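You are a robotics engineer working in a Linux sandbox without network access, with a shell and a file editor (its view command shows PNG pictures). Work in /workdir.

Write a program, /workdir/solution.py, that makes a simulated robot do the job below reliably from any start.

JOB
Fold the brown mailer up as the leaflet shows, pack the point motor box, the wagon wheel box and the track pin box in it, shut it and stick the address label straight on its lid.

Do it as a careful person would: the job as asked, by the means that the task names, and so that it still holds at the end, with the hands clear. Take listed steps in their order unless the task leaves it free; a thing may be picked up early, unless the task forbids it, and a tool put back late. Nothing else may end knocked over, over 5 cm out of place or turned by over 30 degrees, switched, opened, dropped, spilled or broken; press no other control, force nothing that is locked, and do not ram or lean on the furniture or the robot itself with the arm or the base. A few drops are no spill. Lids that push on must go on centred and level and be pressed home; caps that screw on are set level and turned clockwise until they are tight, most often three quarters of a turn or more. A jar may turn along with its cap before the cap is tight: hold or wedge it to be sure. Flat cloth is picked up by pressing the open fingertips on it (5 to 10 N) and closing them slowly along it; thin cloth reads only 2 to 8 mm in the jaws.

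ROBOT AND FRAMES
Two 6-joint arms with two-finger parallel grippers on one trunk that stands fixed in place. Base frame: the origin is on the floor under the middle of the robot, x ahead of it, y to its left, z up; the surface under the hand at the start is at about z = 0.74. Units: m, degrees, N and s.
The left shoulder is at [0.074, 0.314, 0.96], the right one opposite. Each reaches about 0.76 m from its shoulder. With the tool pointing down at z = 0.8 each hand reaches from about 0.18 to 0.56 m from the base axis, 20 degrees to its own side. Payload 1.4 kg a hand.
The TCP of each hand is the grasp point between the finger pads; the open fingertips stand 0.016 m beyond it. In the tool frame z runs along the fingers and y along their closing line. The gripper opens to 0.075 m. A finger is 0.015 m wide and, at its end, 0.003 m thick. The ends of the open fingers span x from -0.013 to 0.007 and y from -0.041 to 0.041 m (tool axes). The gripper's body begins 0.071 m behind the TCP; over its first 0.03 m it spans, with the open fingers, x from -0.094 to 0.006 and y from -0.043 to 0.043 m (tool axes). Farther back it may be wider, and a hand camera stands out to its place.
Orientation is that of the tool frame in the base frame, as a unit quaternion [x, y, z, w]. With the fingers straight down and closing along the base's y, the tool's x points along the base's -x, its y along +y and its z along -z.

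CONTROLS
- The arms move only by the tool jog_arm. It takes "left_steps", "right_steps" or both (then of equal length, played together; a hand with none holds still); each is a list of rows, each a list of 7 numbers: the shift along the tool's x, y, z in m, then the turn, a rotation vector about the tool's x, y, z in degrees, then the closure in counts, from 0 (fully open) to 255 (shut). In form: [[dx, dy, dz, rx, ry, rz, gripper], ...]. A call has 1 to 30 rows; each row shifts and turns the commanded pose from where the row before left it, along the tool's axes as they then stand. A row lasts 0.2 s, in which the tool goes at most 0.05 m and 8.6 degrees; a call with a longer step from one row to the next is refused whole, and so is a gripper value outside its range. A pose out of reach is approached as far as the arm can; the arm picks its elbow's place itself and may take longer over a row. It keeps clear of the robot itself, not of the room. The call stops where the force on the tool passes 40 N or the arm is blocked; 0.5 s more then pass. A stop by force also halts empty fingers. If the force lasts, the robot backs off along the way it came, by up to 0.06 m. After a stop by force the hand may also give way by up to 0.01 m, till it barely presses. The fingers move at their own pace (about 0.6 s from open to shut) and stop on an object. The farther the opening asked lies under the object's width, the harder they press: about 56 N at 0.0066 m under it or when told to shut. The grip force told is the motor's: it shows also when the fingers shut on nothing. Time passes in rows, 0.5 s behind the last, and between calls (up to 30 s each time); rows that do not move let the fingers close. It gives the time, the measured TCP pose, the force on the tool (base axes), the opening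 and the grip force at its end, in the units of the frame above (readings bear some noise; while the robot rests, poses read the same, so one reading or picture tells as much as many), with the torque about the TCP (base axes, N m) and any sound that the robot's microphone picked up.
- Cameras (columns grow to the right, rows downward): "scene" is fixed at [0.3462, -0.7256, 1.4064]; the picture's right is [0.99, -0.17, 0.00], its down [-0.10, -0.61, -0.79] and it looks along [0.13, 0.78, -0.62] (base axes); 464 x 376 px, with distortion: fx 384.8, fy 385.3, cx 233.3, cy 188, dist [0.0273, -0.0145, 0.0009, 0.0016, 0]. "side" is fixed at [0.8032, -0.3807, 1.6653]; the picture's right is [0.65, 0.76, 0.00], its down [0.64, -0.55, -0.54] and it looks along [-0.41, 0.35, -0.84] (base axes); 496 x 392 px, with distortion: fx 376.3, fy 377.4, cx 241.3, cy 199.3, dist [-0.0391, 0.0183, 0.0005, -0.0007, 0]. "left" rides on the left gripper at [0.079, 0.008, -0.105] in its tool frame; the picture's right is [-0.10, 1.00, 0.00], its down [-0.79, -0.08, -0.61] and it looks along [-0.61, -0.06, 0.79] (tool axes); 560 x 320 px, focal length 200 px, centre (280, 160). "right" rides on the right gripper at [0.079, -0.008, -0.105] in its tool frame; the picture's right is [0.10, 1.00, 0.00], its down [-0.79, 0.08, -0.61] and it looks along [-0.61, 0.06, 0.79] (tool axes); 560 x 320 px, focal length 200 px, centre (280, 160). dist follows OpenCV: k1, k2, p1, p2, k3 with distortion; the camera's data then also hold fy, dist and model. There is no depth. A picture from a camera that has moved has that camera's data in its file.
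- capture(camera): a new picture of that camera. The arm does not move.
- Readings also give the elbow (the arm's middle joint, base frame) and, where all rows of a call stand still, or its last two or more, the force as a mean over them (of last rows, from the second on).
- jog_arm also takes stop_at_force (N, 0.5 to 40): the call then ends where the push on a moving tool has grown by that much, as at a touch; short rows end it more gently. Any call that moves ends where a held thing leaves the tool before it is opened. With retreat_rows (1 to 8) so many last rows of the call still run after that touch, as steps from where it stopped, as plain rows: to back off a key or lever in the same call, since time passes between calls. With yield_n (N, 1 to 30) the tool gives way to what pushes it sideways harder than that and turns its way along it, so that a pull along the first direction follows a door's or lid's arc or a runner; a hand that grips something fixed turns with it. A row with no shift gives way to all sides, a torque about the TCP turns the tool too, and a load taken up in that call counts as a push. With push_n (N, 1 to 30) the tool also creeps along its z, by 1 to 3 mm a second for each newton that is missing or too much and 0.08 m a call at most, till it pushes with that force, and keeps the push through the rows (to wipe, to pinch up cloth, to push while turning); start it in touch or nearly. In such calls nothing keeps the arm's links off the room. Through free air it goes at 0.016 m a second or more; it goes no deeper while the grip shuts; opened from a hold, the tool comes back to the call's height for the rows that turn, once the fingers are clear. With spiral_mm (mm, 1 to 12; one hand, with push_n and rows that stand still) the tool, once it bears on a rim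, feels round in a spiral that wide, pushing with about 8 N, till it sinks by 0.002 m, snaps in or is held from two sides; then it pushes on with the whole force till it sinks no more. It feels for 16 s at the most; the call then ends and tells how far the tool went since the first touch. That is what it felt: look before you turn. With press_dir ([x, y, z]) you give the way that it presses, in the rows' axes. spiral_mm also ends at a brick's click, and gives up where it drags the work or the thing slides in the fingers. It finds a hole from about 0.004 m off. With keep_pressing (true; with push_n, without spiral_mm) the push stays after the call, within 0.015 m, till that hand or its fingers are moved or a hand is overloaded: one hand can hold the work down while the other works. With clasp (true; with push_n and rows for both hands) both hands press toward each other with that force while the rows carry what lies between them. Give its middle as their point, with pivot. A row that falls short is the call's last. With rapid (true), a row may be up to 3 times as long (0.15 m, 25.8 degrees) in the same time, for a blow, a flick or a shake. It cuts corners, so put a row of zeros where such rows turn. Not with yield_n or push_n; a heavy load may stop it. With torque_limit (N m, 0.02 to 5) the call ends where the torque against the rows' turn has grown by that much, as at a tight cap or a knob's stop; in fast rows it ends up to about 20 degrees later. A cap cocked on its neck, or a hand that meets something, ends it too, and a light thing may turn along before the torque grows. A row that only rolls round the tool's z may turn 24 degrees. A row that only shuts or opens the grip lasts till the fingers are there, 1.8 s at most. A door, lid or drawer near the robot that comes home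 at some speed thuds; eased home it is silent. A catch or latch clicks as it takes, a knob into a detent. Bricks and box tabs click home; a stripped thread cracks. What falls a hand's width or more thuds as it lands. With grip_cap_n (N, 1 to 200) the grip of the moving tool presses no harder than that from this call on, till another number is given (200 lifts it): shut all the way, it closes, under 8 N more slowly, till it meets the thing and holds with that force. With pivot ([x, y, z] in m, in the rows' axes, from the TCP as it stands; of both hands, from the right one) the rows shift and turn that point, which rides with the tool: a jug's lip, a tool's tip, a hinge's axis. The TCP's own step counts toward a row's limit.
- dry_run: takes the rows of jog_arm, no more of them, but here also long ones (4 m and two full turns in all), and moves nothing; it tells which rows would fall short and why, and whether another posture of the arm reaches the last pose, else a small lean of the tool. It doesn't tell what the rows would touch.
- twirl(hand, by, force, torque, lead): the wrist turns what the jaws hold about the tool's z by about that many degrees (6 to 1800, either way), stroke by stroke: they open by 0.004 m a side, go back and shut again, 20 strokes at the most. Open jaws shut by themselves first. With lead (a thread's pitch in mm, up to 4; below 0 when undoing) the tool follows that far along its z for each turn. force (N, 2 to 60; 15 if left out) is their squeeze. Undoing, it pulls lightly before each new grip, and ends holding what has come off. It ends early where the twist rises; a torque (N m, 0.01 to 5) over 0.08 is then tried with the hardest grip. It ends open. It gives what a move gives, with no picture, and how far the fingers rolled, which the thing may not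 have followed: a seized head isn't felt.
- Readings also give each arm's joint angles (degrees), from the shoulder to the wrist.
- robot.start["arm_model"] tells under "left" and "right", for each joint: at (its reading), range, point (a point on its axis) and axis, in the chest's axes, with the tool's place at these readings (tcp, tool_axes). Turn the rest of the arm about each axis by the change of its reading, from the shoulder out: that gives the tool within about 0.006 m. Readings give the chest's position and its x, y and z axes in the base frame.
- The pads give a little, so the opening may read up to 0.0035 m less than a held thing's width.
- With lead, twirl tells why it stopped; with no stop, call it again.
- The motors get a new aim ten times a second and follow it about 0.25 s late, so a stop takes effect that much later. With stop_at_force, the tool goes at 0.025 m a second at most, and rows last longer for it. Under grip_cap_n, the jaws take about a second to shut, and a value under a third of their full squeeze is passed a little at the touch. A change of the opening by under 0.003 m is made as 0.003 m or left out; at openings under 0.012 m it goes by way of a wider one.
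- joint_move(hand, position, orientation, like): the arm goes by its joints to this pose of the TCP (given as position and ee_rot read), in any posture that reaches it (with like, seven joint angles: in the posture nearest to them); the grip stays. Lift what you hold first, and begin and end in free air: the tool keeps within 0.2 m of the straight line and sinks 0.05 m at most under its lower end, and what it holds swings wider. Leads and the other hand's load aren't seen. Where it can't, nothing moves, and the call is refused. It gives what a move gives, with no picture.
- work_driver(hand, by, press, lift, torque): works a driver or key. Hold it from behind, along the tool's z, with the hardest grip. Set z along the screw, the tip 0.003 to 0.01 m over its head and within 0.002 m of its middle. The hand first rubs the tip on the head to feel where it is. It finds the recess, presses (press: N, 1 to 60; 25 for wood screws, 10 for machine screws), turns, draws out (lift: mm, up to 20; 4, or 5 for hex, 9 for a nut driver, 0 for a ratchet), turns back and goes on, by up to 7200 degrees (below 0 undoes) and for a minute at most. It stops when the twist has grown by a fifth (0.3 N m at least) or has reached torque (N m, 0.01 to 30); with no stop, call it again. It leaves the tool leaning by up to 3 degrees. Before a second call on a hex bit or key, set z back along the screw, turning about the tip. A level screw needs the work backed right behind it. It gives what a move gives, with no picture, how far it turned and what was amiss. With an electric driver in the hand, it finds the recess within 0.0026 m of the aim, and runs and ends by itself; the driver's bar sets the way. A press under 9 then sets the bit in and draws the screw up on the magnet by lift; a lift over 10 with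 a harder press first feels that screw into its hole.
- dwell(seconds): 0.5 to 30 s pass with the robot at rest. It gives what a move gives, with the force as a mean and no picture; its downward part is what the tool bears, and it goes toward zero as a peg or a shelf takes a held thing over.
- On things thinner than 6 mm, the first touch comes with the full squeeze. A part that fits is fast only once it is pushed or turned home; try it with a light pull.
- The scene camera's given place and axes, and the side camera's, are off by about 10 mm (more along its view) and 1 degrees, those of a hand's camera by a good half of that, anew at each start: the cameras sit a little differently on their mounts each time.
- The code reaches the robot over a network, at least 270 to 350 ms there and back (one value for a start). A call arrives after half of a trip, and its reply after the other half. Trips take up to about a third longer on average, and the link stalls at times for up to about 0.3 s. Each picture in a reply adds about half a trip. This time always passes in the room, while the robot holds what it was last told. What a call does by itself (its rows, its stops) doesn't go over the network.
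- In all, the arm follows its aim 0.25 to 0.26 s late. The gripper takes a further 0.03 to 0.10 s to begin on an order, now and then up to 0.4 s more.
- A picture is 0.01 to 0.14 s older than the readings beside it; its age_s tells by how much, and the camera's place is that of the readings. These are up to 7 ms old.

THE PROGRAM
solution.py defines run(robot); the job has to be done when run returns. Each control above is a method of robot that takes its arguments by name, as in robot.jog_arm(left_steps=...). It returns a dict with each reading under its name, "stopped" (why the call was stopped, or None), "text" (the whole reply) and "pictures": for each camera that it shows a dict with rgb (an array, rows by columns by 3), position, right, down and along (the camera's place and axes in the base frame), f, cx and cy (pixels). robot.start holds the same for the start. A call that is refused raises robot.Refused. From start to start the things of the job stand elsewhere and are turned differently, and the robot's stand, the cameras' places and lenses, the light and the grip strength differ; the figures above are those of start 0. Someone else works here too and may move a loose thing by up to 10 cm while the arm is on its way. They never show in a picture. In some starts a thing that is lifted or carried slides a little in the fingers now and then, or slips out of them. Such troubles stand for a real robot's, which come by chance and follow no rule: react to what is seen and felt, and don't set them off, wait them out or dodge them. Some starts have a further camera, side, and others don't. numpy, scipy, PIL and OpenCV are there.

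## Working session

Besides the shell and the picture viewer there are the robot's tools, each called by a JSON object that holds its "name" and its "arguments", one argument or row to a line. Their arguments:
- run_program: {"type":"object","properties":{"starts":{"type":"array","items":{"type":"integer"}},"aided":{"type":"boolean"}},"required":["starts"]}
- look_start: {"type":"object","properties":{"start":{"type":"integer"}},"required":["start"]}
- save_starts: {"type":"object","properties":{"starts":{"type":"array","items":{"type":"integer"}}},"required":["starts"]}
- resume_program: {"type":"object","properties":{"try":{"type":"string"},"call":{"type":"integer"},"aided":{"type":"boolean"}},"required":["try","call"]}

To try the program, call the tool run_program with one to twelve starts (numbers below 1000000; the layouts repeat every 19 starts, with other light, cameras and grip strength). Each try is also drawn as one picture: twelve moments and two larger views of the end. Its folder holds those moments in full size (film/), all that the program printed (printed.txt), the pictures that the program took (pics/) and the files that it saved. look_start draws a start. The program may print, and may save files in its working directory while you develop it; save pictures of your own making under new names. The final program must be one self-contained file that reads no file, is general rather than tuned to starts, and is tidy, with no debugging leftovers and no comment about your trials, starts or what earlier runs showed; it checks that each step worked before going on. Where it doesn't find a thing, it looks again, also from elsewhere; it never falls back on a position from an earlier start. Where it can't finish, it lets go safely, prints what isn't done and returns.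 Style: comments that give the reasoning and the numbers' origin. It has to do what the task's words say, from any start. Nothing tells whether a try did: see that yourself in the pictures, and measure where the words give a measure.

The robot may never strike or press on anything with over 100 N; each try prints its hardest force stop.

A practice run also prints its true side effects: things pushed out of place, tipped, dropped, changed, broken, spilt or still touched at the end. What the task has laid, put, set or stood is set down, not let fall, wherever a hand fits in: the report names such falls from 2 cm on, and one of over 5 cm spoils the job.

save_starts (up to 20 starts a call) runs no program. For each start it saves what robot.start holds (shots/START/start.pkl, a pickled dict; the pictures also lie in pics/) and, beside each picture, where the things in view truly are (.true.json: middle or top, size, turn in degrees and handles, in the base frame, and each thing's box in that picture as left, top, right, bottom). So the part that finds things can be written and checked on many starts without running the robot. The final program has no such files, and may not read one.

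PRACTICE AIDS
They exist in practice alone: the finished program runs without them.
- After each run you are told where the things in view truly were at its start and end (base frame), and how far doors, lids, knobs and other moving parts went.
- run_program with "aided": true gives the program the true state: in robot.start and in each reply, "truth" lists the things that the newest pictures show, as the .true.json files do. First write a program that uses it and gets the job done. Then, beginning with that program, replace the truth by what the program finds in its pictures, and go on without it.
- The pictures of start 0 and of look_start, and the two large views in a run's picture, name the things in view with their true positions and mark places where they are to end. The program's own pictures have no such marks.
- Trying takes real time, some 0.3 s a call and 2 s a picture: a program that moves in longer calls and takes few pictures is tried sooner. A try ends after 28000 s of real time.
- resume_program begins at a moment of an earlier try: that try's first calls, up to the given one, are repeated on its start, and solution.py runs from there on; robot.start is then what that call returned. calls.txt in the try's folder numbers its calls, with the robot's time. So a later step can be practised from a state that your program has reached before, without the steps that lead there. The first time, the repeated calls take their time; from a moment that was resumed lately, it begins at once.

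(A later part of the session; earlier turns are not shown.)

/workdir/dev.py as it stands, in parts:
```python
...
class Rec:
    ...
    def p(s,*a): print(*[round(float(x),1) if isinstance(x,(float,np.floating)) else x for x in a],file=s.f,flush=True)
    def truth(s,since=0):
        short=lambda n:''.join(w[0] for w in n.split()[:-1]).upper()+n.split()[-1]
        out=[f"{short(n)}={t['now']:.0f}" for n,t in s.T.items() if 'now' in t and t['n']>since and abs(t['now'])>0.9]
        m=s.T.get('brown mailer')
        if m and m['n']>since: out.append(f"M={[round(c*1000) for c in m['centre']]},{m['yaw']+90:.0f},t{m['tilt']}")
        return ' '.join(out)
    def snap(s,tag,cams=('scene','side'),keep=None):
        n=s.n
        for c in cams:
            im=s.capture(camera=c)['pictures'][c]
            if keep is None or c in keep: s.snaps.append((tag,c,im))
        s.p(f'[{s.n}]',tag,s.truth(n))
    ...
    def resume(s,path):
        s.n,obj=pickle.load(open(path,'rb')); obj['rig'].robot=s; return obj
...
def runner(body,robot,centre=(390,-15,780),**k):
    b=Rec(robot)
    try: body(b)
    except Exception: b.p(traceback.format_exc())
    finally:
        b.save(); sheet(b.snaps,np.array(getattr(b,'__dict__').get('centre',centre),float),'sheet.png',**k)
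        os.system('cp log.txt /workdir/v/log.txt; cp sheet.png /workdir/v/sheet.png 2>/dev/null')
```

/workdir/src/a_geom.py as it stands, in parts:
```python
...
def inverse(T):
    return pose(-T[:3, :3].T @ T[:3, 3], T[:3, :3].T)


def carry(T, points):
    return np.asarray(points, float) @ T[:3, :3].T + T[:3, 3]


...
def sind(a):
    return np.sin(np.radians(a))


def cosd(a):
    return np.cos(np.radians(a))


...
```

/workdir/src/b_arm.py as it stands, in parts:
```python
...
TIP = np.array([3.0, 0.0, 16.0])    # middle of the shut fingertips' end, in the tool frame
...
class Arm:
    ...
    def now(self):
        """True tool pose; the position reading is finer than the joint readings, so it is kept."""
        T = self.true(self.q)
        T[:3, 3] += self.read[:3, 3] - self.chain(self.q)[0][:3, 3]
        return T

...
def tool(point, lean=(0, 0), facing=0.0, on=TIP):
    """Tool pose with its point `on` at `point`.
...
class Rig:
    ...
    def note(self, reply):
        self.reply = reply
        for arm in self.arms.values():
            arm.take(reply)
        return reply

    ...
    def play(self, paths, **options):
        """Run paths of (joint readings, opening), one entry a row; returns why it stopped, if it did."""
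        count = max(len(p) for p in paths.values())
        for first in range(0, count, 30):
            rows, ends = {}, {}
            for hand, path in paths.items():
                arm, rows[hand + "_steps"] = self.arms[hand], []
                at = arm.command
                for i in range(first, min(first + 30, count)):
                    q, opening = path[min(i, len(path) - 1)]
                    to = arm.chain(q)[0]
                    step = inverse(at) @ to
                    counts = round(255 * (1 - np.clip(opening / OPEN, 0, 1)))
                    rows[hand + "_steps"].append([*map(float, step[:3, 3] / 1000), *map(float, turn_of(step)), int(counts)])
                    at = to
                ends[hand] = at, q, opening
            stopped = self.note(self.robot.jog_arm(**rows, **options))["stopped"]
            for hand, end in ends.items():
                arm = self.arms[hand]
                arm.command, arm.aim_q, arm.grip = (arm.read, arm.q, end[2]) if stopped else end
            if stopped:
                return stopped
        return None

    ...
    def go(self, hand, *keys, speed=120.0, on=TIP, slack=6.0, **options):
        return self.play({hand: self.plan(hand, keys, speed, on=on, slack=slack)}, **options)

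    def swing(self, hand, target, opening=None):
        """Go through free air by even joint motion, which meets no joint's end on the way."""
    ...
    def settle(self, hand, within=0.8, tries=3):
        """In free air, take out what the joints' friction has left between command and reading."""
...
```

```bash
cd /workdir; cat src/c_mailer.py src/d_see.py dev.py; cat solution.py
```

```text
# ---------------------------------------------------------------- the mailer

# The mailer's frame lies on the table under the middle of its floor: x runs from the front wall
# to the lid, y to the left. The blank's measures are taken from pictures of it lying flat.
CARD = 3.0
HALF_X, HALF_Y = 56.5, 93.3         # the floor, crease to crease
WALL = 73.2                         # height of a wall, crease to crease
EAR_Y, LID_Y, LID = 90.0, 82.0, 110.0
STRIP, INNER = 6.8, 71.0            # the top and the inner leaf of a side wall


def mirrored(half):
    return half + [(x, -y) for x, y in half[::-1]]


def blank():
    """Panels as name: (parent, point on the crease, crease axis, convex outline), parents first."""
    mid, back, top = CARD / 2, HALF_X + WALL, HALF_Y + WALL
    panels = {"floor": (None, None, None, mirrored([(-HALF_X, HALF_Y), (HALF_X, HALF_Y)])),
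              "front": ("floor", (-HALF_X, 0, mid), (0, 1, 0), mirrored([(-129.1, EAR_Y), (-HALF_X, EAR_Y)])),
              "back": ("floor", (HALF_X, 0, mid), (0, -1, 0), mirrored([(HALF_X, EAR_Y), (back, EAR_Y)])),
              "lid": ("back", (back, 0, mid), (0, -1, 0), mirrored([(back, LID_Y), (back + LID, LID_Y)])),
              "tuck": ("lid", (back + LID, 0, mid), (0, -1, 0),
                       mirrored([(back + LID, 77.4), (290, 77.4), (302.6, 72.3), (307.9, 59.5)]))}
    ear = [(60.5, EAR_Y), (60.5, 142.1), (111.5, 142.1), (126.3, 118), (127.3, EAR_Y)]
    wing = [(133, LID_Y), (138, 100), (151, 121.5), (165, 134.5), (181, 146), (211, 146), (234, LID_Y)]
    for hand, s in SIDE.items():
        for name, parent, y, outline in (
                ("front ear", "front", EAR_Y, [(-x, y) for x, y in ear]),
                ("back ear", "back", EAR_Y, ear),
                ("outer", "floor", HALF_Y, [(-58, HALF_Y), (-58, top), (58, top), (58, HALF_Y)]),
                ("top", hand + " outer", top, [(-53, top), (-53, top + STRIP), (53, top + STRIP), (53, top)]),
                ("inner", hand + " top", top + STRIP, [(-52.7, top + STRIP), (-51.8, top + STRIP + INNER),
                                                       (51.8, top + STRIP + INNER), (52.7, top + STRIP)]),
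                ("wing", "lid", LID_Y, wing)):
            panels[f"{hand} {name}"] = (parent, (0, s * y, mid), (s, 0, 0), [(a, s * b) for a, b in outline])
    # Outlines run anticlockwise, so that an edge's outward normal lies to its right.
    return {n: (p, None if c is None else np.array(c, float), a,
                cv2.convexHull(np.array(o, np.float32))[:, 0].astype(float)) for n, (p, c, a, o) in panels.items()}


PANELS = blank()
CREASES = [n for n in PANELS if n != "floor"]


def unfold(angles):
    """Pose of every panel in the mailer's frame, from a dict of crease angles (flat where none is given)."""
    poses = {}
    for name, (parent, point, axis, _) in PANELS.items():
        poses[name] = np.eye(4) if parent is None else poses[parent] @ about(point, axis, angles.get(name, 0.0))
    return poses


# ---------------------------------------------------------------- seeing the mailer

def rim_points(spacing=5.0):
    """Points along every panel's outline: panel number, flat position, outward normal."""
    rows = []
    for k, (_, _, _, outline) in enumerate(PANELS.values()):
        for a, b in zip(outline, np.roll(outline, -1, 0)):
            length = np.linalg.norm(b - a) - 4      # corners are left out: they blur
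            count, along = int(np.ceil(length / spacing)), unit(b - a)
            rows += [(k, *(a + along * (2 + (i + 0.5) * length / count)), 0, along[1], -along[0], 0)
                     for i in range(count if length > 4 else 0)]
    rows = np.array(rows)
    rows = rows[(rows[:, 1] > -128) | (abs(rows[:, 2]) > 13)]   # the front wall's thumb notch
    return rows[:, 0].astype(int), rows[:, 1:4], rows[:, 4:7]


RIM_PANEL, RIM_AT, RIM_OUT = rim_points()


def hangs_on(panel, crease):
    return panel == crease or panel is not None and hangs_on(PANELS[panel][0], crease)


MOVED_BY = np.array([[hangs_on(p, c) for c in CREASES] for p in PANELS], float)


class Mailer:
    """Where the mailer is and how far each crease is folded."""

    def __init__(self, frame, angles=None):
        self.frame, self.angles = frame, {**dict.fromkeys(CREASES, 0.0), **(angles or {})}

    def copy(self):
        return Mailer(self.frame.copy(), self.angles)

    def panels(self):
        return np.array([self.frame @ T for T in unfold(self.angles).values()])

    def hits(self, eye, points):
        """How far along each ray from the eye through a point it meets each panel: 1 at the point, inf never."""
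        out = np.full((len(points), len(PANELS)), np.inf)
        for k, (T, (_, _, _, outline)) in enumerate(zip(self.panels(), PANELS.values())):
            e, p = carry(inverse(T), eye), carry(inverse(T), points)
            sides = unit(np.roll(outline, -1, 0) - outline) @ [[0, -1], [1, 0]]
            for z in (0.3, CARD - 0.3):
                t = (z - e[2]) / np.where(abs(p[:, 2] - e[2]) < 1e-9, 1e-9, p[:, 2] - e[2])
                spot = e[:2] + t[:, None] * (p - e)[:, :2]
                inside = (spot @ sides.T - (outline * sides).sum(1)).max(1) < 0.3
                out[:, k] = np.minimum(out[:, k], np.where(inside & (t > 0), t, np.inf))
        return out

    def outline_in(self, view):
        """The rim points in sight: index, place, pixel, outward direction in the picture, and if card lies behind."""
        T = self.panels()[RIM_PANEL]
        R, eye = T[:, :3, :3], view.pose[:3, 3]
        low = np.einsum("nij,nj->ni", R, RIM_AT) + T[:, :3, 3]
        out, up = np.einsum("nij,nj->ni", R, RIM_OUT), R[:, :, 2]
        # Of a cut edge's two lines the outline is the far one where the cut faces the camera.
        above, facing = ((eye - low) * up).sum(1) > CARD / 2, ((eye - low) * out).sum(1) > 0
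        X = low + up * CARD * (above != facing)[:, None]
        uv = view.pixels(X)
        along = view.pixels(X + np.cross(up, out)) - uv
        normal = unit(along) @ [[0, -1], [1, 0]]
        outward = ((view.pixels(X + out) - uv) * normal).sum(1)
        normal *= np.sign(outward)[:, None]
        scale = view.depth(X) / view.f[0]       # mm a pixel
        ok = (view.depth(X) > 25) & view.shows(uv) & (np.linalg.norm(along, axis=1) * scale > 0.25)
        index = np.flatnonzero(ok)
        X, uv, normal, scale = X[ok], uv[ok], normal[ok], scale[ok]
        side = (normal @ view.pose[:3, :2].T) * scale[:, None]
        distance = np.linalg.norm(X - eye, axis=1)
        inner, outer = self.hits(eye, X - 0.5 * side), self.hits(eye, X + 3.5 * side)
        inner[np.arange(len(X)), RIM_PANEL[index]] = np.inf
        clear = (1 - inner.min(1)) * distance < 5
        beyond = (outer.min(1) - 1) * distance
        return index[clear], X[clear], uv[clear], normal[clear], beyond[clear]


def peaks(score):
    """Place of each row's highest value, to a fraction of a sample, and that value."""
    k = np.clip(score.argmax(1), 1, score.shape[1] - 2)
    a, b, c = (score[np.arange(len(k)), k + i] for i in (-1, 0, 1))
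    return k + np.clip(0.5 * (a - c) / np.minimum(a - 2 * b + c, -1e-6), -1, 1), b


def card_edges(view, mailer, reach):
    """Look along the normals of the expected outline for the step from brown card to anything greyer."""
    index, X, uv, normal, beyond = mailer.outline_in(view)
    keep = np.isinf(beyond)
    index, X, uv, normal = index[keep], X[keep], uv[keep], normal[keep]
    if not len(index):
        return index, X, uv, normal, 0
    steps = np.arange(-reach - 3, reach + 3.01, 0.5)
    line = uv[:, None] + normal[:, None] * steps[:, None]
    rgb, shown = view.sample(line), view.shows(line)
    redness = rgb[..., 0] - rgb[..., 2]
    tint = redness / (rgb.sum(-1) + 10)
    # Card is about 0.2 redder than the grey table by this measure, whatever the light's cast.
    usable = (tint[:, :-12] - tint[:, 12:] > 0.07) & shown[:, :-12] & shown[:, 12:]
    at, strength = peaks((redness[:, 4:-8] - redness[:, 8:-4]) * usable)
    offset = -reach + 0.5 * at
    ok = (strength > 4) & (abs(offset) < reach - 0.3)
    return index[ok], X[ok], uv[ok] + normal[ok] * offset[ok, None], normal[ok], len(ok)


def fit_mailer(views, mailer, loose, creases=None, shake=(0.8, 0.25), reaches=(12, 7, 4, 2.5, 2.5)):
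    """Move the model until its outline lies on the card's edges in the views.

    loose: spreads of the frame's six freedoms; creases: spread of each angle that may change;
    shake: how far each camera may be off (mm, degrees). Returns the model with its support noted.
    """
    creases = creases or {}
    columns = [CREASES.index(c) for c in creases]
    spread = np.r_[loose, list(creases.values()), np.tile(np.repeat(shake, 3), len(views))] + 1e-6
    x, first, told = np.zeros(len(spread)), 6 + len(columns), [v.pose for v in views]

    def place():
        frame = pose(mailer.frame[:3, 3] + x[:3], turn(x[3:6]) @ mailer.frame[:3, :3])
        for i, (view, T) in enumerate(zip(views, told)):
            d = x[first + 6 * i:first + 6 * i + 6]
            view.pose = pose(T[:3, 3] + d[:3], turn(d[3:]) @ T[:3, :3])
        return Mailer(frame, {**mailer.angles, **{c: mailer.angles[c] + a for c, a in zip(creases, x[6:])}})

    for reach in reaches:
        model = place()
        found = [card_edges(v, model, reach) for v in views]
        panels = model.panels()
        local = [np.einsum("nij,nj->ni", np.linalg.inv(panels)[RIM_PANEL[f[0]]], np.c_[f[1], np.ones(len(f[1]))]) for f in found]
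        for _ in range(3):
            model = place()
            panels = model.panels()
            rows, misses = [], []
            for i, (view, (index, _, seen, normal, _)) in enumerate(zip(views, found)):
                X = np.einsum("nij,nj->ni", panels[RIM_PANEL[index]], local[i])[:, :3]
                uv = view.pixels(X)
                pull = np.stack([((view.pixels(X + e) - uv) * normal).sum(1) for e in np.eye(3)], -1)
                J = np.zeros((len(X), len(x)))
                J[:, :3], J[:, 3:6] = pull, np.radians(np.cross(X - model.frame[:3, 3], pull))
                for j, k in enumerate(columns):
                    _, point, axis, _ = PANELS[CREASES[k]]
                    lever = np.cross(X - carry(panels[k + 1], point), pull) @ (panels[k + 1][:3, :3] @ axis)
                    J[:, 6 + j] = np.radians(lever) * MOVED_BY[RIM_PANEL[index], k]
                J[:, first + 6 * i:first + 6 * i + 6] = -np.c_[pull, np.radians(np.cross(X - view.pose[:3, 3], pull))]
                rows.append(J)
                misses.append(((seen - uv) * normal).sum(1))
            J, miss = np.vstack(rows), np.concatenate(misses)
            width = reach / 4       # neighbouring points err alike, hence the generous 2.5 below
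            weight = 1 / (1 + (miss / width) ** 2) / (2.5 * width) ** 2
            H = J.T @ (J * weight[:, None]) + np.diag(spread ** -2)
            x += np.linalg.solve(H, J.T @ (weight * miss) - x / spread ** 2)
    model = place()
    model.cameras = [v.pose for v in views]
    for view, T in zip(views, told):
        view.pose = T
    model.information = H
    model.doubt = dict(zip(("x", "y", "z", "roll", "pitch", "yaw", *creases), np.sqrt(np.diag(np.linalg.inv(H)))))
    model.met = int((abs(miss) < 1).sum())
    model.share = model.met / max(sum(f[4] for f in found), 1)
    return model


# ---------------------------------------------------------------- calibration

def finger_edges(opening):
    """Points on the fingers' outline, its direction there, and the way out in the picture."""
    rows = []
    for s in (-1, 1):
        lines = [(0, 1, 8, 1), (1, 2, 12, 1)] + ([(3, 4, 8, -1)] if opening > 55 else [])
        for a, b, count, way in lines:
            for t in np.linspace(0.1, 0.85, count):
                point = FINGER[a] + (FINGER[b] - FINGER[a]) * t + (0, opening / 2, 0)
                rows.append((*point * (1, s, 1), *unit(FINGER[b] - FINGER[a]) * (1, s, 1), way * s, 0))
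        rows += [(*(FINGER[0] * (1, 0.6, 1) + (0, opening / 2, 0)) * (1, s, 1), 0, 1, 0, 0, -1)] * 2
    return np.split(np.array(rows), (3, 6), axis=1)


def finger_offset(arm, views):
    """How far the camera sits off its told place on the hand, from where it sees the dark fingers."""
    lines = []
    for view in views:
        X, along, way = finger_edges(view.opening)
        normal = unit(view.pixels(X + along, arm.lens) - view.pixels(X, arm.lens)) @ [[0, -1], [1, 0]]
        lines.append((view, X, normal * np.sign((normal * way).sum(1))[:, None]))

    def contrast(view, uv, normal):
        return view.sample(uv + 0.75 * normal)[..., 0] - view.sample(uv - 0.75 * normal)[..., 0]

    grid = np.stack(np.meshgrid(*[np.arange(-16.5, 17, 1.5)] * 3), -1).reshape(-1, 3)
    score = sum(np.tanh(contrast(v, v.pixels(X - grid[:, None], arm.lens), n) / 20).sum(1) for v, X, n in lines[:3])
    offset = grid[score.argmax()]
    for reach in (3, 2, 1.5):
        steps, rows, misses = np.arange(-reach, reach + 0.01, 0.25), [], []
        for view, X, normal in lines:
            uv, J = slopes(lambda d: view.pixels(X - d, arm.lens), offset)
            at, strength = peaks(contrast(view, uv[:, None] + normal[:, None] * steps[:, None], normal[:, None]))
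            rows.append(np.einsum("ni,nij->nj", normal, J)[strength > 15])
            misses.append((0.25 * at - reach)[strength > 15])
        J, miss = np.vstack(rows), np.concatenate(misses)
        weight = 1 / (1 + (3 * miss / reach) ** 2)
        offset = offset + np.linalg.solve(J.T @ (J * weight[:, None]) + 0.01 * np.eye(3), J.T @ (weight * miss))
    return offset


def sight(view, mailer):
    """The camera's pose in the flat blank's frame and its covariance, or None where the fit is poor."""
    fit = fit_mailer([view], mailer, np.zeros(6), shake=(15, 3), reaches=(22, 14, 8, 4, 2.5, 2.5))
    if fit.met < 60 or fit.share < 0.6:
        return None
    return view, inverse(mailer.frame) @ fit.cameras[0], np.linalg.inv(fit.information[6:, 6:])


def calibrate(rig, sights, frame):
    """Fit the blank's place and the errors of arms and fixed cameras to all sightings of the blank."""
    fingers = {h: finger_offset(a, [s[0] for s in sights if s[0].hand == h]) for h, a in rig.arms.items()}
    spread = np.r_[ERROR_SPREAD, ERROR_SPREAD, 50, 50, 10]
    expected = np.zeros(len(spread))
    for i, hand in enumerate(HANDS):
        expected[24 * i + 18:24 * i + 21], spread[24 * i + 18:24 * i + 21] = fingers[hand], 0.3
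    mine = [s for s in sights if s[0].hand]
    weights = [rig.arms[s[0].hand].weight(s[0].q) for s in mine]
    play = np.diag(np.r_[0.8, 0.8, 0.5, 0.15, 0.15, 0.15] ** 2)     # backlash and the readings' rounding
    scales = [np.linalg.inv(np.linalg.cholesky(s[2] + play)) for s in mine]

    def misses(x):
        out = []
        for (view, seen, _), weight, scale in zip(mine, weights, scales):
            arm, e = rig.arms[view.hand], x[24 * HANDS.index(view.hand):][:24]
            out.append(scale @ gap(arm.true(view.q, e, weight) @ arm.mount(e), frame @ level(*x[48:], 0) @ seen))
        return np.array(out)

    x = expected.copy()
    for round_ in range(4):
        miss, J = slopes(misses, x)
        trust = np.repeat(1 / (1 + (miss ** 2).sum(1) / 20) if round_ else np.ones(len(miss)), 6)
        J = J.reshape(-1, len(x))
        x -= np.linalg.solve(J.T @ (J * trust[:, None]) + np.diag(spread ** -2),
                             J.T @ (trust * miss.ravel()) + (x - expected) / spread ** 2)
    for i, hand in enumerate(HANDS):
        rig.arms[hand].errors = x[24 * i:24 * i + 24]
    frame = frame @ level(*x[48:], 0)
    for view, seen, _ in sights:
        if not view.hand:
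            d = inverse(view.told) @ frame @ seen
            rig.fixed[view.name] = np.r_[d[:3, 3], turn_of(d)]
    return frame, np.sqrt((miss ** 2).mean(1))
"""dev helpers: loads src/*.py into one namespace, records calls, checkpoints"""
import glob, pickle, time, os, sys, traceback, types
lib=types.ModuleType('lib'); sys.modules['lib']=lib
for _f in sorted(glob.glob('/workdir/src/*.py')): exec(compile(open(_f).read(),_f,'exec'),lib.__dict__)
from lib import *
np.set_printoptions(precision=1,suppress=True,linewidth=170)
class Rec:
    def __init__(s,robot):
        s.r=robot; s.start=robot.start; s.Refused=robot.Refused; s.log=[('start',{},robot.start)]; s.f=open('log.txt','w'); s.n=0; s.T={}; s.snaps=[]
    def __getattr__(s,n):
        if n.startswith('__'): raise AttributeError(n)
        def f(**k):
            r=getattr(s.r,n)(**k); s.log.append((n,k,r)); s.n+=1
            if n=='capture':
                for t in r.get('truth',[]): s.T[t['name'].replace('brown mailer ','')]=dict(t,n=s.n)
            if r.get('stopped'): s.p('   STOP',s.n,r['stopped'][:110])
            for key in r:
                if 'sound' in key or 'hear' in key: s.p('   SOUND',s.n,key,r[key])
            return r
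        return f
    def save(s): pickle.dump(s.log,open('log.pkl','wb'))
    def p(s,*a): print(*[round(float(x),1) if isinstance(x,(float,np.floating)) else x for x in a],file=s.f,flush=True)
    def truth(s,since=0):
        short=lambda n:''.join(w[0] for w in n.split()[:-1]).upper()+n.split()[-1]
        out=[f"{short(n)}={t['now']:.0f}" for n,t in s.T.items() if 'now' in t and t['n']>since and abs(t['now'])>0.9]
        m=s.T.get('brown mailer')
        if m and m['n']>since: out.append(f"M={[round(c*1000) for c in m['centre']]},{m['yaw']+90:.0f},t{m['tilt']}")
        return ' '.join(out)
    def snap(s,tag,cams=('scene','side'),keep=None):
        n=s.n
        for c in cams:
            im=s.capture(camera=c)['pictures'][c]
            if keep is None or c in keep: s.snaps.append((tag,c,im))
        s.p(f'[{s.n}]',tag,s.truth(n))
    def check(s,tag,obj):
        rig=obj['rig']; rb=rig.robot; rig.robot=None
        pickle.dump((s.n,obj),open(f'ck_{tag}.pkl','wb')); rig.robot=rb; s.p('CHECK',tag,s.n)
    def resume(s,path):
        s.n,obj=pickle.load(open(path,'rb')); obj['rig'].robot=s; return obj
def sheet(snaps,centre,path,cols=4,size=380,span=330):
    tiles=[]
    for tag,c,im in snaps:
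        v=View(im);rgb=(255*(v.rgb/255.)**0.75).astype(np.uint8)
        if c in('scene','side'):
            u=v.pixels(np.array([centre]))[0];r=span/2*v.f[0]/v.depth(centre);k=size/2/r
            t=cv2.warpAffine(rgb,np.array([[k,0,size/2-k*u[0]],[0,k,size/2-k*u[1]]]),(size,size),flags=cv2.INTER_CUBIC)
        else:
            t=np.zeros((size,size,3),np.uint8);x=cv2.resize(rgb[::-1,::-1][20:,70:490],(size,size*300//420));t[:len(x)]=x
        cv2.putText(t,tag,(3,14),0,0.5,(255,255,0),1);tiles.append(t)
    if not tiles: return
    while len(tiles)%cols: tiles.append(0*tiles[0])
    cv2.imwrite(path,np.vstack([np.hstack(tiles[i:i+cols]) for i in range(0,len(tiles),cols)])[...,::-1])
def runner(body,robot,centre=(390,-15,780),**k):
    b=Rec(robot)
    try: body(b)
    except Exception: b.p(traceback.format_exc())
    finally:
        b.save(); sheet(b.snaps,np.array(getattr(b,'__dict__').get('centre',centre),float),'sheet.png',**k)
        os.system('cp log.txt /workdir/v/log.txt; cp sheet.png /workdir/v/sheet.png 2>/dev/null')
import sys; sys.path.insert(0,'/workdir')
from dev import *
def body(b):
    o=b.resume('/workdir/runs/005_start0/ck_cal.pkl'); rig=o['rig']; M=o['M']; F=M.frame
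    for a in rig.arms.values(): a.errors[20]-=2
    def st(tag,h='left',on=TIP,cams=('left',)):
        a=rig.arms[h]; n=b.n
        for c in cams: b.capture(camera=c)
        b.p(tag,carry(inverse(F)@a.now(),on),a.force,b.truth(n))
    rig.swing('right',F@tool((20,-125,60),(10,25),20),0); rig.go('right',F@tool((20,-125,-3),(10,25),20),speed=60); st('hold','right')
    P=lambda x,z,l=0: F@tool((x,45,z),(l,0),-90)
    A=lambda a,r,l=0: P(-56.5-r*cosd(a),1.5+r*sind(a),l)
    rig.swing('left',P(-137,60),0); rig.go('left',P(-137,7)); rig.settle('left')
    rig.go('left',P(-137,-2),P(-123,-2),speed=30); st('in')
    rig.go('left',P(-123,3),A(10,67),speed=15); st('10')
    rig.go('left',A(20,66,5),A(30,65,15),speed=25); st('30')
    rig.go('left',A(40,62,25),A(45,55,35),speed=25); st('45'); b.snap('45',('side','left'))
    rig.go('left',A(30,55,35),A(15,58,35),A(15,90,35)); st('off'); 
    for top in (70,90,110,130,150):
        rig.go('left',A(12,90,35),A(12,58,35),*[A(a,58,min(50,max(35,a-70))) for a in range(20,top+1,10)],speed=60); rig.note(b.dwell(seconds=0.5)); st(f'{top}')
        if top in(110,150): b.snap(f'{top}',('side','left'))
        rig.go('left',*[A(a,58,min(50,max(35,a-70))) for a in range(top,15,-10)],A(15,90,35)); st('  off')
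    rig.note(b.dwell(seconds=30)); st('wait'); b.snap('end',('side','left'))
def run(robot): runner(body,robot)
```

View /workdir/start0/pics/000_scene.png

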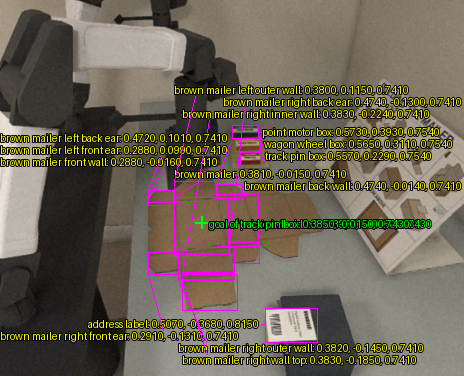

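View /workdir/start0/pics/000_side.png

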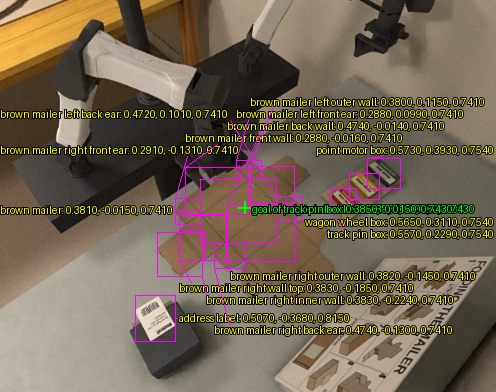

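```bash
cd /workdir; ls v runs runs/008_start0; cat shots/0/pics/*scene*.true.json | head -c 5000
```

```text
runs:
002_start0
003_start0
004_start0
005_start0
006_start0
007_start0
008_start0

runs/008_start0:
calls.txt
film
film.png
log.pkl
log.txt
pics
printed.txt
sheet.png
solution.py

v:
a.png
log.txt
m_scene0.png
m_scene1.png
s0_left.png
s0_right.png
s0_scene.png
s0_side.png
sheet.png
{"time_s": 0.0, "things": [{"name": "brown mailer", "centre": [0.381, -0.015, 0.741], "size": [0.186, 0.113, 0.003], "yaw": -89.0, "tilt": 0, "foot_top_z": [0.74, 0.743], "box": [174, 197, 228, 254]}, {"name": "point motor box", "centre": [0.573, 0.393, 0.754], "size": [0.085, 0.05, 0.017], "yaw": -5.0, "tilt": 0, "foot_top_z": [0.746, 0.763], "box": [232, 125, 258, 138]}, {"name": "brown mailer inside", "top": [0.385, -0.015, 0.743], "size": [0.142, 0.086], "yaw": -89.0}, {"name": "wagon wheel box", "centre": [0.565, 0.311, 0.754], "size": [0.075, 0.045, 0.016], "yaw": -5.0, "tilt": 0, "foot_top_z": [0.746, 0.762], "box": [235, 138, 260, 151]}, {"name": "track pin box", "centre": [0.557, 0.229, 0.754], "size": [0.06, 0.04, 0.016], "yaw": -5.0, "tilt": 0, "foot_top_z": [0.746, 0.762], "box": [240, 152, 261, 165]}, {"name": "address label", "centre": [0.507, -0.368, 0.815], "size": [0.06, 0.08, 0.0], "yaw": -97.0, "tilt": 0, "foot_top_z": [0.814, 0.816], "box": [265, 308, 317, 342]}, {"name": "brown mailer right front ear", "centre": [0.291, -0.131, 0.741], "handles": [[0.295, -0.151, 0.741]], "moves": "turns", "axis": [-1.0, -0.01, 0.0], "pivot": [0.288, -0.106, 0.741], "now": -0.0, "shut_open": [90.0, 0.0], "box": [148, 252, 179, 274]}, {"name": "brown mailer front wall", "centre": [0.288, -0.016, 0.741], "moves": "turns", "axis": [-0.01, 1.0, 0.0], "pivot": [0.325, -0.016, 0.741],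 "now": 0.0, "shut_open": [90.0, 0.0], "box": [147, 202, 179, 257]}, {"name": "brown mailer right outer wall", "centre": [0.382, -0.145, 0.741], "moves": "turns", "axis": [-1.0, -0.01, 0.0], "pivot": [0.382, -0.109, 0.741], "now": -0.0, "shut_open": [90.0, 0.0], "box": [178, 247, 234, 279]}, {"name": "brown mailer right wall top", "centre": [0.383, -0.185, 0.741], "moves": "turns", "axis": [-1.0, -0.01, 0.0], "pivot": [0.383, -0.182, 0.741], "now": 0.0, "shut_open": [90.0, 0.0], "box": [182, 272, 233, 280]}, {"name": "brown mailer right inner wall", "centre": [0.383, -0.224, 0.741], "handles": [[0.383, -0.253, 0.741]], "moves": "turns", "axis": [-1.0, -0.01, 0.0], "pivot": [0.383, -0.188, 0.741], "now": 0.0, "shut_open": [90.0, 0.0], "box": [182, 274, 237, 310]}, {"name": "brown mailer right back ear", "centre": [0.474, -0.13, 0.741], "handles": [[0.47, -0.149, 0.741]], "moves": "turns", "axis": [-1.0, -0.01, 0.0], "pivot": [0.476, -0.104, 0.741], "now": 0.0, "shut_open": [90.0, 0.0], "box": [229, 242, 259, 263]}, {"name": "brown mailer back wall", "centre": [0.474, -0.014, 0.741], "moves": "turns", "axis": [0.01, -1.0, 0.0], "pivot": [0.438, -0.015, 0.741], "now": -0.0, "shut_open": [90.0, 0.0], "box": [217, 194, 258, 246]}, {"name": "brown mailer left front ear", "centre": [0.288, 0.099, 0.741], "handles": [[0.292, 0.118, 0.741]], "moves": "turns", "axis": [1.0, 0.01, 0.0], "pivot": [0.287, 0.074, 0.741], "now": -0.0, "shut_open": [90.0, 0.0], "box": [148, 190, 174, 205]}, {"name": "brown mailer left outer wall", "centre": [0.38, 0.115, 0.741], "moves": "turns", "axis": [1.0, 0.01, 0.0], "pivot": [0.38, 0.078, 0.741], "now": -0.0, "shut_open": [90.0, 0.0], "box": [174, 181, 217, 201]}, {"name": "brown mailer left back ear", "centre": [0.472, 0.101, 0.741], "handles": [[0.468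, 0.12, 0.741]], "moves": "turns", "axis": [1.0, 0.01, 0.0], "pivot": [0.474, 0.075, 0.741], "now": 0.0, "shut_open": [90.0, 0.0], "box": [216, 184, 242, 198]}]}
```

```bash
cd /workdir; python - <<'E'
import pickle
for r in ('007','008'):
    L=pickle.load(open(f'runs/{r}_start0/log.pkl','rb'))
    for n,k,rep in L:
        for key in rep:
            if 'reach' in key: print(r,n,repr(key),rep[key]); 
    print(L[-3][2].keys())
print(L[1][2]['text'][:900])
E
cat runs/006_start0/solution.py; cat runs/006_start0/log.txt
```

```text
dict_keys(['stopped', 'text', 'taken', 'truth', 'pictures'])
008 jog_arm 'left hand out of reach, approached as far as the arm can' row 3 (row 3: the arm would meet the robot's body; short by 0.016 m and 0.0 degrees)
008 jog_arm 'left hand out of reach, approached as far as the arm can' row 1 (row 1: the arm would meet the robot's body; short by 0.004 m and 0.0 degrees)
008 jog_arm 'left hand out of reach, approached as far as the arm can' row 2 (row 2: the arm would meet the robot's body; short by 0.01 m and 0.0 degrees)
008 jog_arm 'left hand out of reach, approached as far as the arm can' row 1 (row 1: the arm would meet the robot's body; short by 0.004 m and 0.0 degrees)
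008 jog_arm 'left hand out of reach, approached as far as the arm can' row 2 (row 2: the arm would meet the robot's body; short by 0.01 m and 0.0 degrees)
008 jog_arm 'left hand out of reach, approached as far as the arm can' row 1 (row 1: the arm would meet the robot's body; short by 0.005 m and 0.0 degrees)
008 jog_arm 'left hand out of reach, approached as far as the arm can' row 3 (row 3: the arm would meet the robot's body; short by 0.007 m and 0.0 degrees)
dict_keys(['stopped', 'text', 'taken', 'truth', 'pictures'])
t: 128.4
left_position: [0.3064, 0.4324, 0.9691]
left_ee_rot: [0.005, 1.0, 0.006, -0.003]
left_ft_force: [-0.3, 0.9, 0.7]
left_moment: [-0.01, 0.03, 0.0]
left_gripper_width: 0.0
left_grasp_force: 42.7
left_joint angles: [-24.0, 10.4, 0.0, 95.8, 74.0, 90.8, -24.7]
left_elbow: [0.1221, 0.3271, 1.2201]
right_position: [0.4071, -0.1396, 0.8154]
right_ee_rot: [-0.194, 0.953, 0.188, 0.14]
right_ft_force: [-0.9, -0.5, 0.4]
right_moment: [-0.01, 0.05, 0.01]
right_gripper_width: 0.0
right_grasp_force: 43.4
right_joint angles: [16.7, 27.0, 0.0, 112.4, 21.7, 70.2, -3.0]
right_elbow: [0.194, -0.2598, 1.1948]
right joints allow a turn about the tool's z of: [120.0, -120.0]
chest position: [0.0, -0.0, 0.96]
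chest axes: [[1.0, 0.0, 0.0], [0.0, 1.0, 0.0], [0.0, 0.0, 1.0]]
import sys; sys.path.insert(0,'/workdir')
from dev import *
def body(b):
    o=b.resume('/workdir/runs/005_start0/ck_cal.pkl'); rig=o['rig']; M=o['M']; F=M.frame
    for a in rig.arms.values(): a.errors[20]-=2
    L,R=rig.arms['left'],rig.arms['right']
    def st(tag,h='right',snap=False):
        a=rig.arms[h]; n=b.n
        if snap: b.snap(tag,('scene','side'),keep=('scene',))
        else: b.capture(camera='scene')
        b.p(tag,carry(inverse(F)@a.now(),TIP),a.force,b.truth(n))
    rig.swing('left',F@tool((0,55,60),(15,-20),-40),0); rig.go('left',F@tool((0,55,-5),(15,-20),-40),speed=60); st('hold','left')
    P=lambda y,z,l=35: F@tool((0,y,z),(0,l),0)
    rig.swing('right',P(-262,50),0); rig.go('right',P(-262,6)); rig.settle('right')
    rig.go('right',P(-262,-1)); st('down')
    rig.go('right',P(-238,-1),speed=30); st('in',snap=True)
    for a in (2,5,10,20,40,60,80,100,115):
        r=145 if a<20 else 135
        rig.go('right',P(-93.3-r*cosd(a),r*sind(a)),speed=40); st(f'a{a}',snap=a in(5,20,60,100,115))
    for a in (100,80,60,40):
        rig.go('right',P(-93.3-135*cosd(a),135*sind(a)),speed=60); st(f'b{a}',snap=a in(80,40))
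    rig.note(b.dwell(seconds=20)); st('wait')
def run(robot): runner(body,robot)
hold [-0.3 54.6  3.3] [-3.2  4.7 17. ] M=[381, -15, 741],1,t0
   STOP 93 stopped in row 2 (right hand): the force on the tool passed its limit at 43 N (the readings are from after the
down [   3.  -262.2    2.3] [-0.7 -0.6  2.1] M=[381, -15, 741],1,t0
[98] in M=[381, -15, 741],1,t0
in [   3.9 -249.9    1.4] [  2.4 -11.9  13.3] M=[381, -15, 741],1,t0
a2 [   1.8 -244.9    3.2] [ 0.1 -3.7  2.6] M=[381, -15, 741],0,t0
[103] a5 M=[381, -15, 741],0,t0
a5 [   1.5 -240.7   10.2] [ 1.4 -0.2 -0.4] M=[381, -15, 741],0,t0
a10 [   1.2 -238.5   22.6] [ 1.   0.1 -0.9] M=[381, -15, 741],0,t0
[108] a20 M=[381, -15, 741],0,t0
a20 [   1.8 -221.8   44.3] [ 0.2 -0.2 -0.7] M=[381, -15, 741],0,t0
a40 [   1.8 -199.5   85.1] [-0.8  0.8 -1. ] M=[381, -15, 741],0,t0
[113] a60 M=[381, -15, 741],0,t0
a60 [   0.8 -162.5  114.4] [-0.9 -0.4 -0.4] M=[381, -15, 741],0,t0
a80 [  -0.4 -116.7  131.9] [-0.6  0.6  0. ] M=[381, -15, 741],0,t0
[118] a100 M=[381, -15, 741],0,t0
a100 [ -0.4 -70.1 133.6] [-1.1  0.4 -0.5] M=[381, -15, 741],0,t0
[121] a115 M=[382, -15, 741],0,t0
a115 [ -0.2 -37.  123. ] [-1.1 -0.6 -0.3] M=[382, -15, 741],0,t0
b100 [  2.9 -69.1 133.2] [1.2 0.1 0.1] M=[382, -15, 741],0,t0
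[126] b80 M=[382, -15, 741],0,t0
b80 [   2.5 -117.4  131.7] [ 0.4  0.9 -0.5] M=[382, -15, 741],0,t0
b60 [   2.  -159.9  118.6] [-0.3  0.1  1.3] M=[382, -15, 741],0,t0
[131] b40 M=[382, -15, 741],0,t0
b40 [   1.3 -197.3   88.2] [-0.4 -0.1  0.6] M=[382, -15, 741],0,t0
wait [   0.5 -197.4   87.5] [-0.1  0.1  0.4] M=[382, -15, 741],0,t0
```

```bash
cd /workdir; python - <<'E'
import re
s=open('src/b_arm.py').read()
s=s.replace('''            stopped = self.note(self.robot.jog_arm(**rows, **options))["stopped"]
''','''            reply = self.note(self.robot.jog_arm(**rows, **options))
            stopped = reply["stopped"] or next((k for k in reply if "out of reach" in k), None)
''')
open('src/b_arm.py','w').write(s)
s=open('dev.py').read()
s=s.replace('''                if 'sound' in key or 'hear' in key: s.p('   SOUND',s.n,key,r[key])''','''                if 'sound' in key or 'hear' in key or 'reach' in key: s.p('   NOTE',s.n,key[:30],r[key])''')
open('dev.py','w').write(s)
E
cat > solution.py <<'E'
import sys; sys.path.insert(0,'/workdir')
from dev import *
def body(b):
    o=b.resume('/workdir/runs/005_start0/ck_cal.pkl'); rig=o['rig']; M=o['M']; F=M.frame
    for a in rig.arms.values(): a.errors[20]-=2
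    def st(tag,h='left',on=TIP,cams=('left','side')):
        a=rig.arms[h]; n=b.n
        for c in cams: b.capture(camera=c)
        b.p(tag,carry(inverse(F)@a.now(),on),a.force,b.truth(n))
    rig.swing('right',F@tool((0,-55,60),(10,25),20),0); rig.go('right',F@tool((0,-55,-3),(10,25),20),speed=60); st('hold','right')
    P=lambda y,z,l=0: F@tool((0,y,z),(0,-l),0)
    rig.swing('left',P(252,60),0); rig.go('left',P(252,7)); rig.settle('left')
    rig.go('left',P(252,-1),P(239,-1),speed=30); st('in')
    rig.go('left',P(239,4),speed=10); st('up'); rig.go('left',P(238,15),speed=15); st('15')
    rig.go('left',P(230,25,5),P(215,30,20),P(200,35,35),speed=25); st('under'); b.snap('under',('side','left'))
    A=lambda a,r,l=0: P(93.3+r*cosd(a),1.5+r*sind(a),l)
    rig.go('left',A(30,100,45),A(40,65,45),speed=35); st('40'); b.snap('40',('side','left'))
    rig.go('left',A(10,65,55),speed=35); st('off'); b.snap('off',('side','left'))
    for top in (55,70,90,110):
        rig.go('left',*[A(a,65,55) for a in range(20,top+1,5)],speed=60); rig.note(b.dwell(seconds=0.5)); st(f'{top}')
        if top in(90,110): b.snap(f'{top}',('side','left'))
        rig.go('left',*[A(a,65,55) for a in range(top,15,-10)]); st('  off')
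    rig.note(b.dwell(seconds=30)); st('wait'); b.snap('end',('side','left'))
def run(robot): runner(body,robot)
E
```

```text
(no output)
```

{"name": "resume_program", "arguments": {
  "try": "005_start0",
  "call": 88,
  "aided": true
}}

```text
start 0: the program ran to its end; ended at 229 s after 70 calls; force stops 1, the hardest at 40 N; side effects: parcel is still touched; picture: runs/009_start0/film.png
truly, at the start (base frame, m): brown mailer middle [0.381, -0.015, 0.741], turned -89.0 degrees; point motor box middle [0.573, 0.393, 0.754], turned -5.0 degrees; brown mailer inside top [0.385, -0.015, 0.743], turned -89.0 degrees; wagon wheel box middle [0.565, 0.311, 0.754], turned -5.0 degrees; track pin box middle [0.557, 0.229, 0.754], turned -5.0 degrees; address label middle [0.507, -0.368, 0.815], turned -97.0 degrees; brown mailer right front ear middle [0.291, -0.131, 0.741], turned to -0.0 degrees (shut 90.0, open 0.0); brown mailer front wall middle [0.288, -0.016, 0.741], turned to 0.0 degrees (shut 90.0, open 0.0); brown mailer right outer wall middle [0.382, -0.145, 0.741], turned to -0.0 degrees (shut 90.0, open 0.0); brown mailer right wall top middle [0.383, -0.185, 0.741], turned to 0.0 degrees (shut 90.0, open 0.0); brown mailer right inner wall middle [0.383, -0.224, 0.741], turned to 0.0 degrees (shut 90.0, open 0.0); brown mailer right back ear middle [0.474, -0.13, 0.741], turned to 0.0 degrees (shut 90.0, open 0.0); brown mailer back wall middle [0.474, -0.014, 0.741], turned to -0.0 degrees (shut 90.0, open 0.0); brown mailer left front ear middle [0.288, 0.099, 0.741], turned to -0.0 degrees (shut 90.0, open 0.0); brown mailer left outer wall middle [0.38, 0.115, 0.741], turned to -0.0 degrees (shut 90.0, open 0.0);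 brown mailer left back ear middle [0.472, 0.101, 0.741], turned to 0.0 degrees (shut 90.0, open 0.0)
truly, at the end (base frame, m): brown mailer middle [0.383, -0.023, 0.741], turned -90.0 degrees; point motor box middle [0.573, 0.393, 0.754], turned -5.0 degrees; brown mailer inside top [0.387, -0.023, 0.743], turned -90.0 degrees; wagon wheel box middle [0.565, 0.311, 0.754], turned -5.0 degrees; track pin box middle [0.557, 0.229, 0.754], turned -5.0 degrees; address label middle [0.507, -0.368, 0.815], turned -97.0 degrees; brown mailer left wall top middle [0.383, 0.147, 0.742], turned to -0.1 degrees (shut 90.0, open 0.0); brown mailer left outer wall middle [0.383, 0.107, 0.742], turned to 0.0 degrees (shut 90.0, open 0.0); brown mailer left inner wall middle [0.383, 0.186, 0.742], turned to 0.1 degrees (shut 90.0, open 0.0); brown mailer right outer wall middle [0.383, -0.153, 0.742], turned to 0.1 degrees (shut 90.0, open 0.0); brown mailer front wall middle [0.29, -0.023, 0.742], turned to 0.2 degrees (shut 90.0, open 0.0); brown mailer back wall middle [0.476, -0.023, 0.741], turned to 0.0 degrees (shut 90.0, open 0.0); brown mailer left back ear middle [0.474, 0.092, 0.742], turned to 0.0 degrees (shut 90.0, open 0.0); brown mailer right front ear middle [0.291, -0.138, 0.742], turned to 0.2 degrees (shut 90.0, open 0.0); brown mailer left front ear middle [0.291, 0.092, 0.742], turned to 0.0 degrees (shut 90.0, open 0.0); brown mailer right back ear middle [0.474, -0.138, 0.742], turned to 0.3 degrees (shut 90.0, open 0.0)
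truly, parts that move: brown mailer right front ear turns from 90 (shut) to 0 (open) degrees: -0 at the start, -0 to 0.2 on the way, 0.2 at the end; brown mailer front wall turns from 90 (shut) to 0 (open) degrees: 0 at the start, 0 to 0.2 on the way, 0.2 at the end; brown mailer right outer wall turns from 90 (shut) to 0 (open) degrees: -0 at the start, -0 to 0.1 on the way, 0.1 at the end; brown mailer right wall top turns from 90 (shut) to 0 (open) degrees: 0 at the start, -0.1 to 0 on the way, -0.1 at the end; brown mailer right inner wall turns from 90 (shut) to 0 (open) degrees: 0 at the start, -0.1 to 0 on the way, -0.1 at the end; brown mailer right back ear turns from 90 (shut) to 0 (open) degrees: 0 at the start, 0 to 0.3 on the way, 0.3 at the end; brown mailer back wall turns from 90 (shut) to 0 (open) degrees: -0 at the start, -0 to -0 on the way, 0 at the end; brown mailer left front ear turns from 90 (shut) to 0 (open) degrees: -0 at the start, -0 to -0 on the way, 0 at the end
```

```bash
cd /workdir; cat v/log.txt
```

```text
hold [ -0.7 -53.1   3.3] [-0.5 -5.4 15.2] M=[381, -15, 741],1,t0
in [ -1.3 246.1   0.7] [-1.2  3.2  2.2] M=[381, -15, 741],1,t0
up [ -1.  246.1   3.4] [-0.3  1.3 -0.8] M=[381, -15, 741],1,t0
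15 [ -0.9 245.4  14.7] [ 1.   1.2 -2.3] LOwall=3 LIwall=2 LWtop=2 M=[381, -15, 741],1,t0
under [ -0.9 239.4  19.6] [-1.3 15.   3.2] LIwall=8 LWtop=6 M=[381, -15, 741],0,t0
[111] under LIwall=8 LWtop=6 M=[382, -15, 741],0,t0
   STOP 112 stopped in row 4 (right hand): the force on the tool passed its limit at 40 N (the readings are from after the
40 [ -0.3 240.9  18.5] [ 0.9 -0.4 -0.8] M=[382, -23, 741],0,t0
[116] 40 M=[382, -23, 741],0,t0
off [  1.7 151.9  19.1] [-0.5 -0.6  0.2] M=[382, -23, 741],0,t0
[121] off M=[382, -23, 741],0,t0
55 [  0.7 125.   61. ] [ 1.1  0.2 -0.4] M=[382, -23, 741],0,t0
  off [  0.8 146.   35.1] [-0.9 -0.2  0.4] M=[383, -23, 741],0,t0
70 [  1.1 110.4  70.5] [ 0.8  0.1 -0.7] M=[383, -23, 741],0,t0
  off [  0.5 147.6  29.3] [-1.3 -0.6  1.5] M=[383, -23, 741],0,t0
90 [ 1.3 88.6 74.8] [ 0.9  0.1 -0.7] M=[383, -23, 741],0,t0
[141] 90 M=[383, -23, 741],0,t0
  off [  1.3 147.6  30.7] [-0.8  0.1  1.8] M=[383, -23, 741],0,t0
110 [ 1.4 66.1 74.2] [-0.4  0.2  0.7] M=[383, -23, 741],0,t0
[150] 110 M=[383, -23, 741],0,t0
  off [  0.9 148.1  29.5] [-0.6 -0.8  1.3] M=[383, -23, 741],0,t0
wait [  1.3 148.1  29.3] [-0.4 -0.1  0.4] M=[383, -23, 741],0,t0
[158] end M=[383, -23, 741],0,t0
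```

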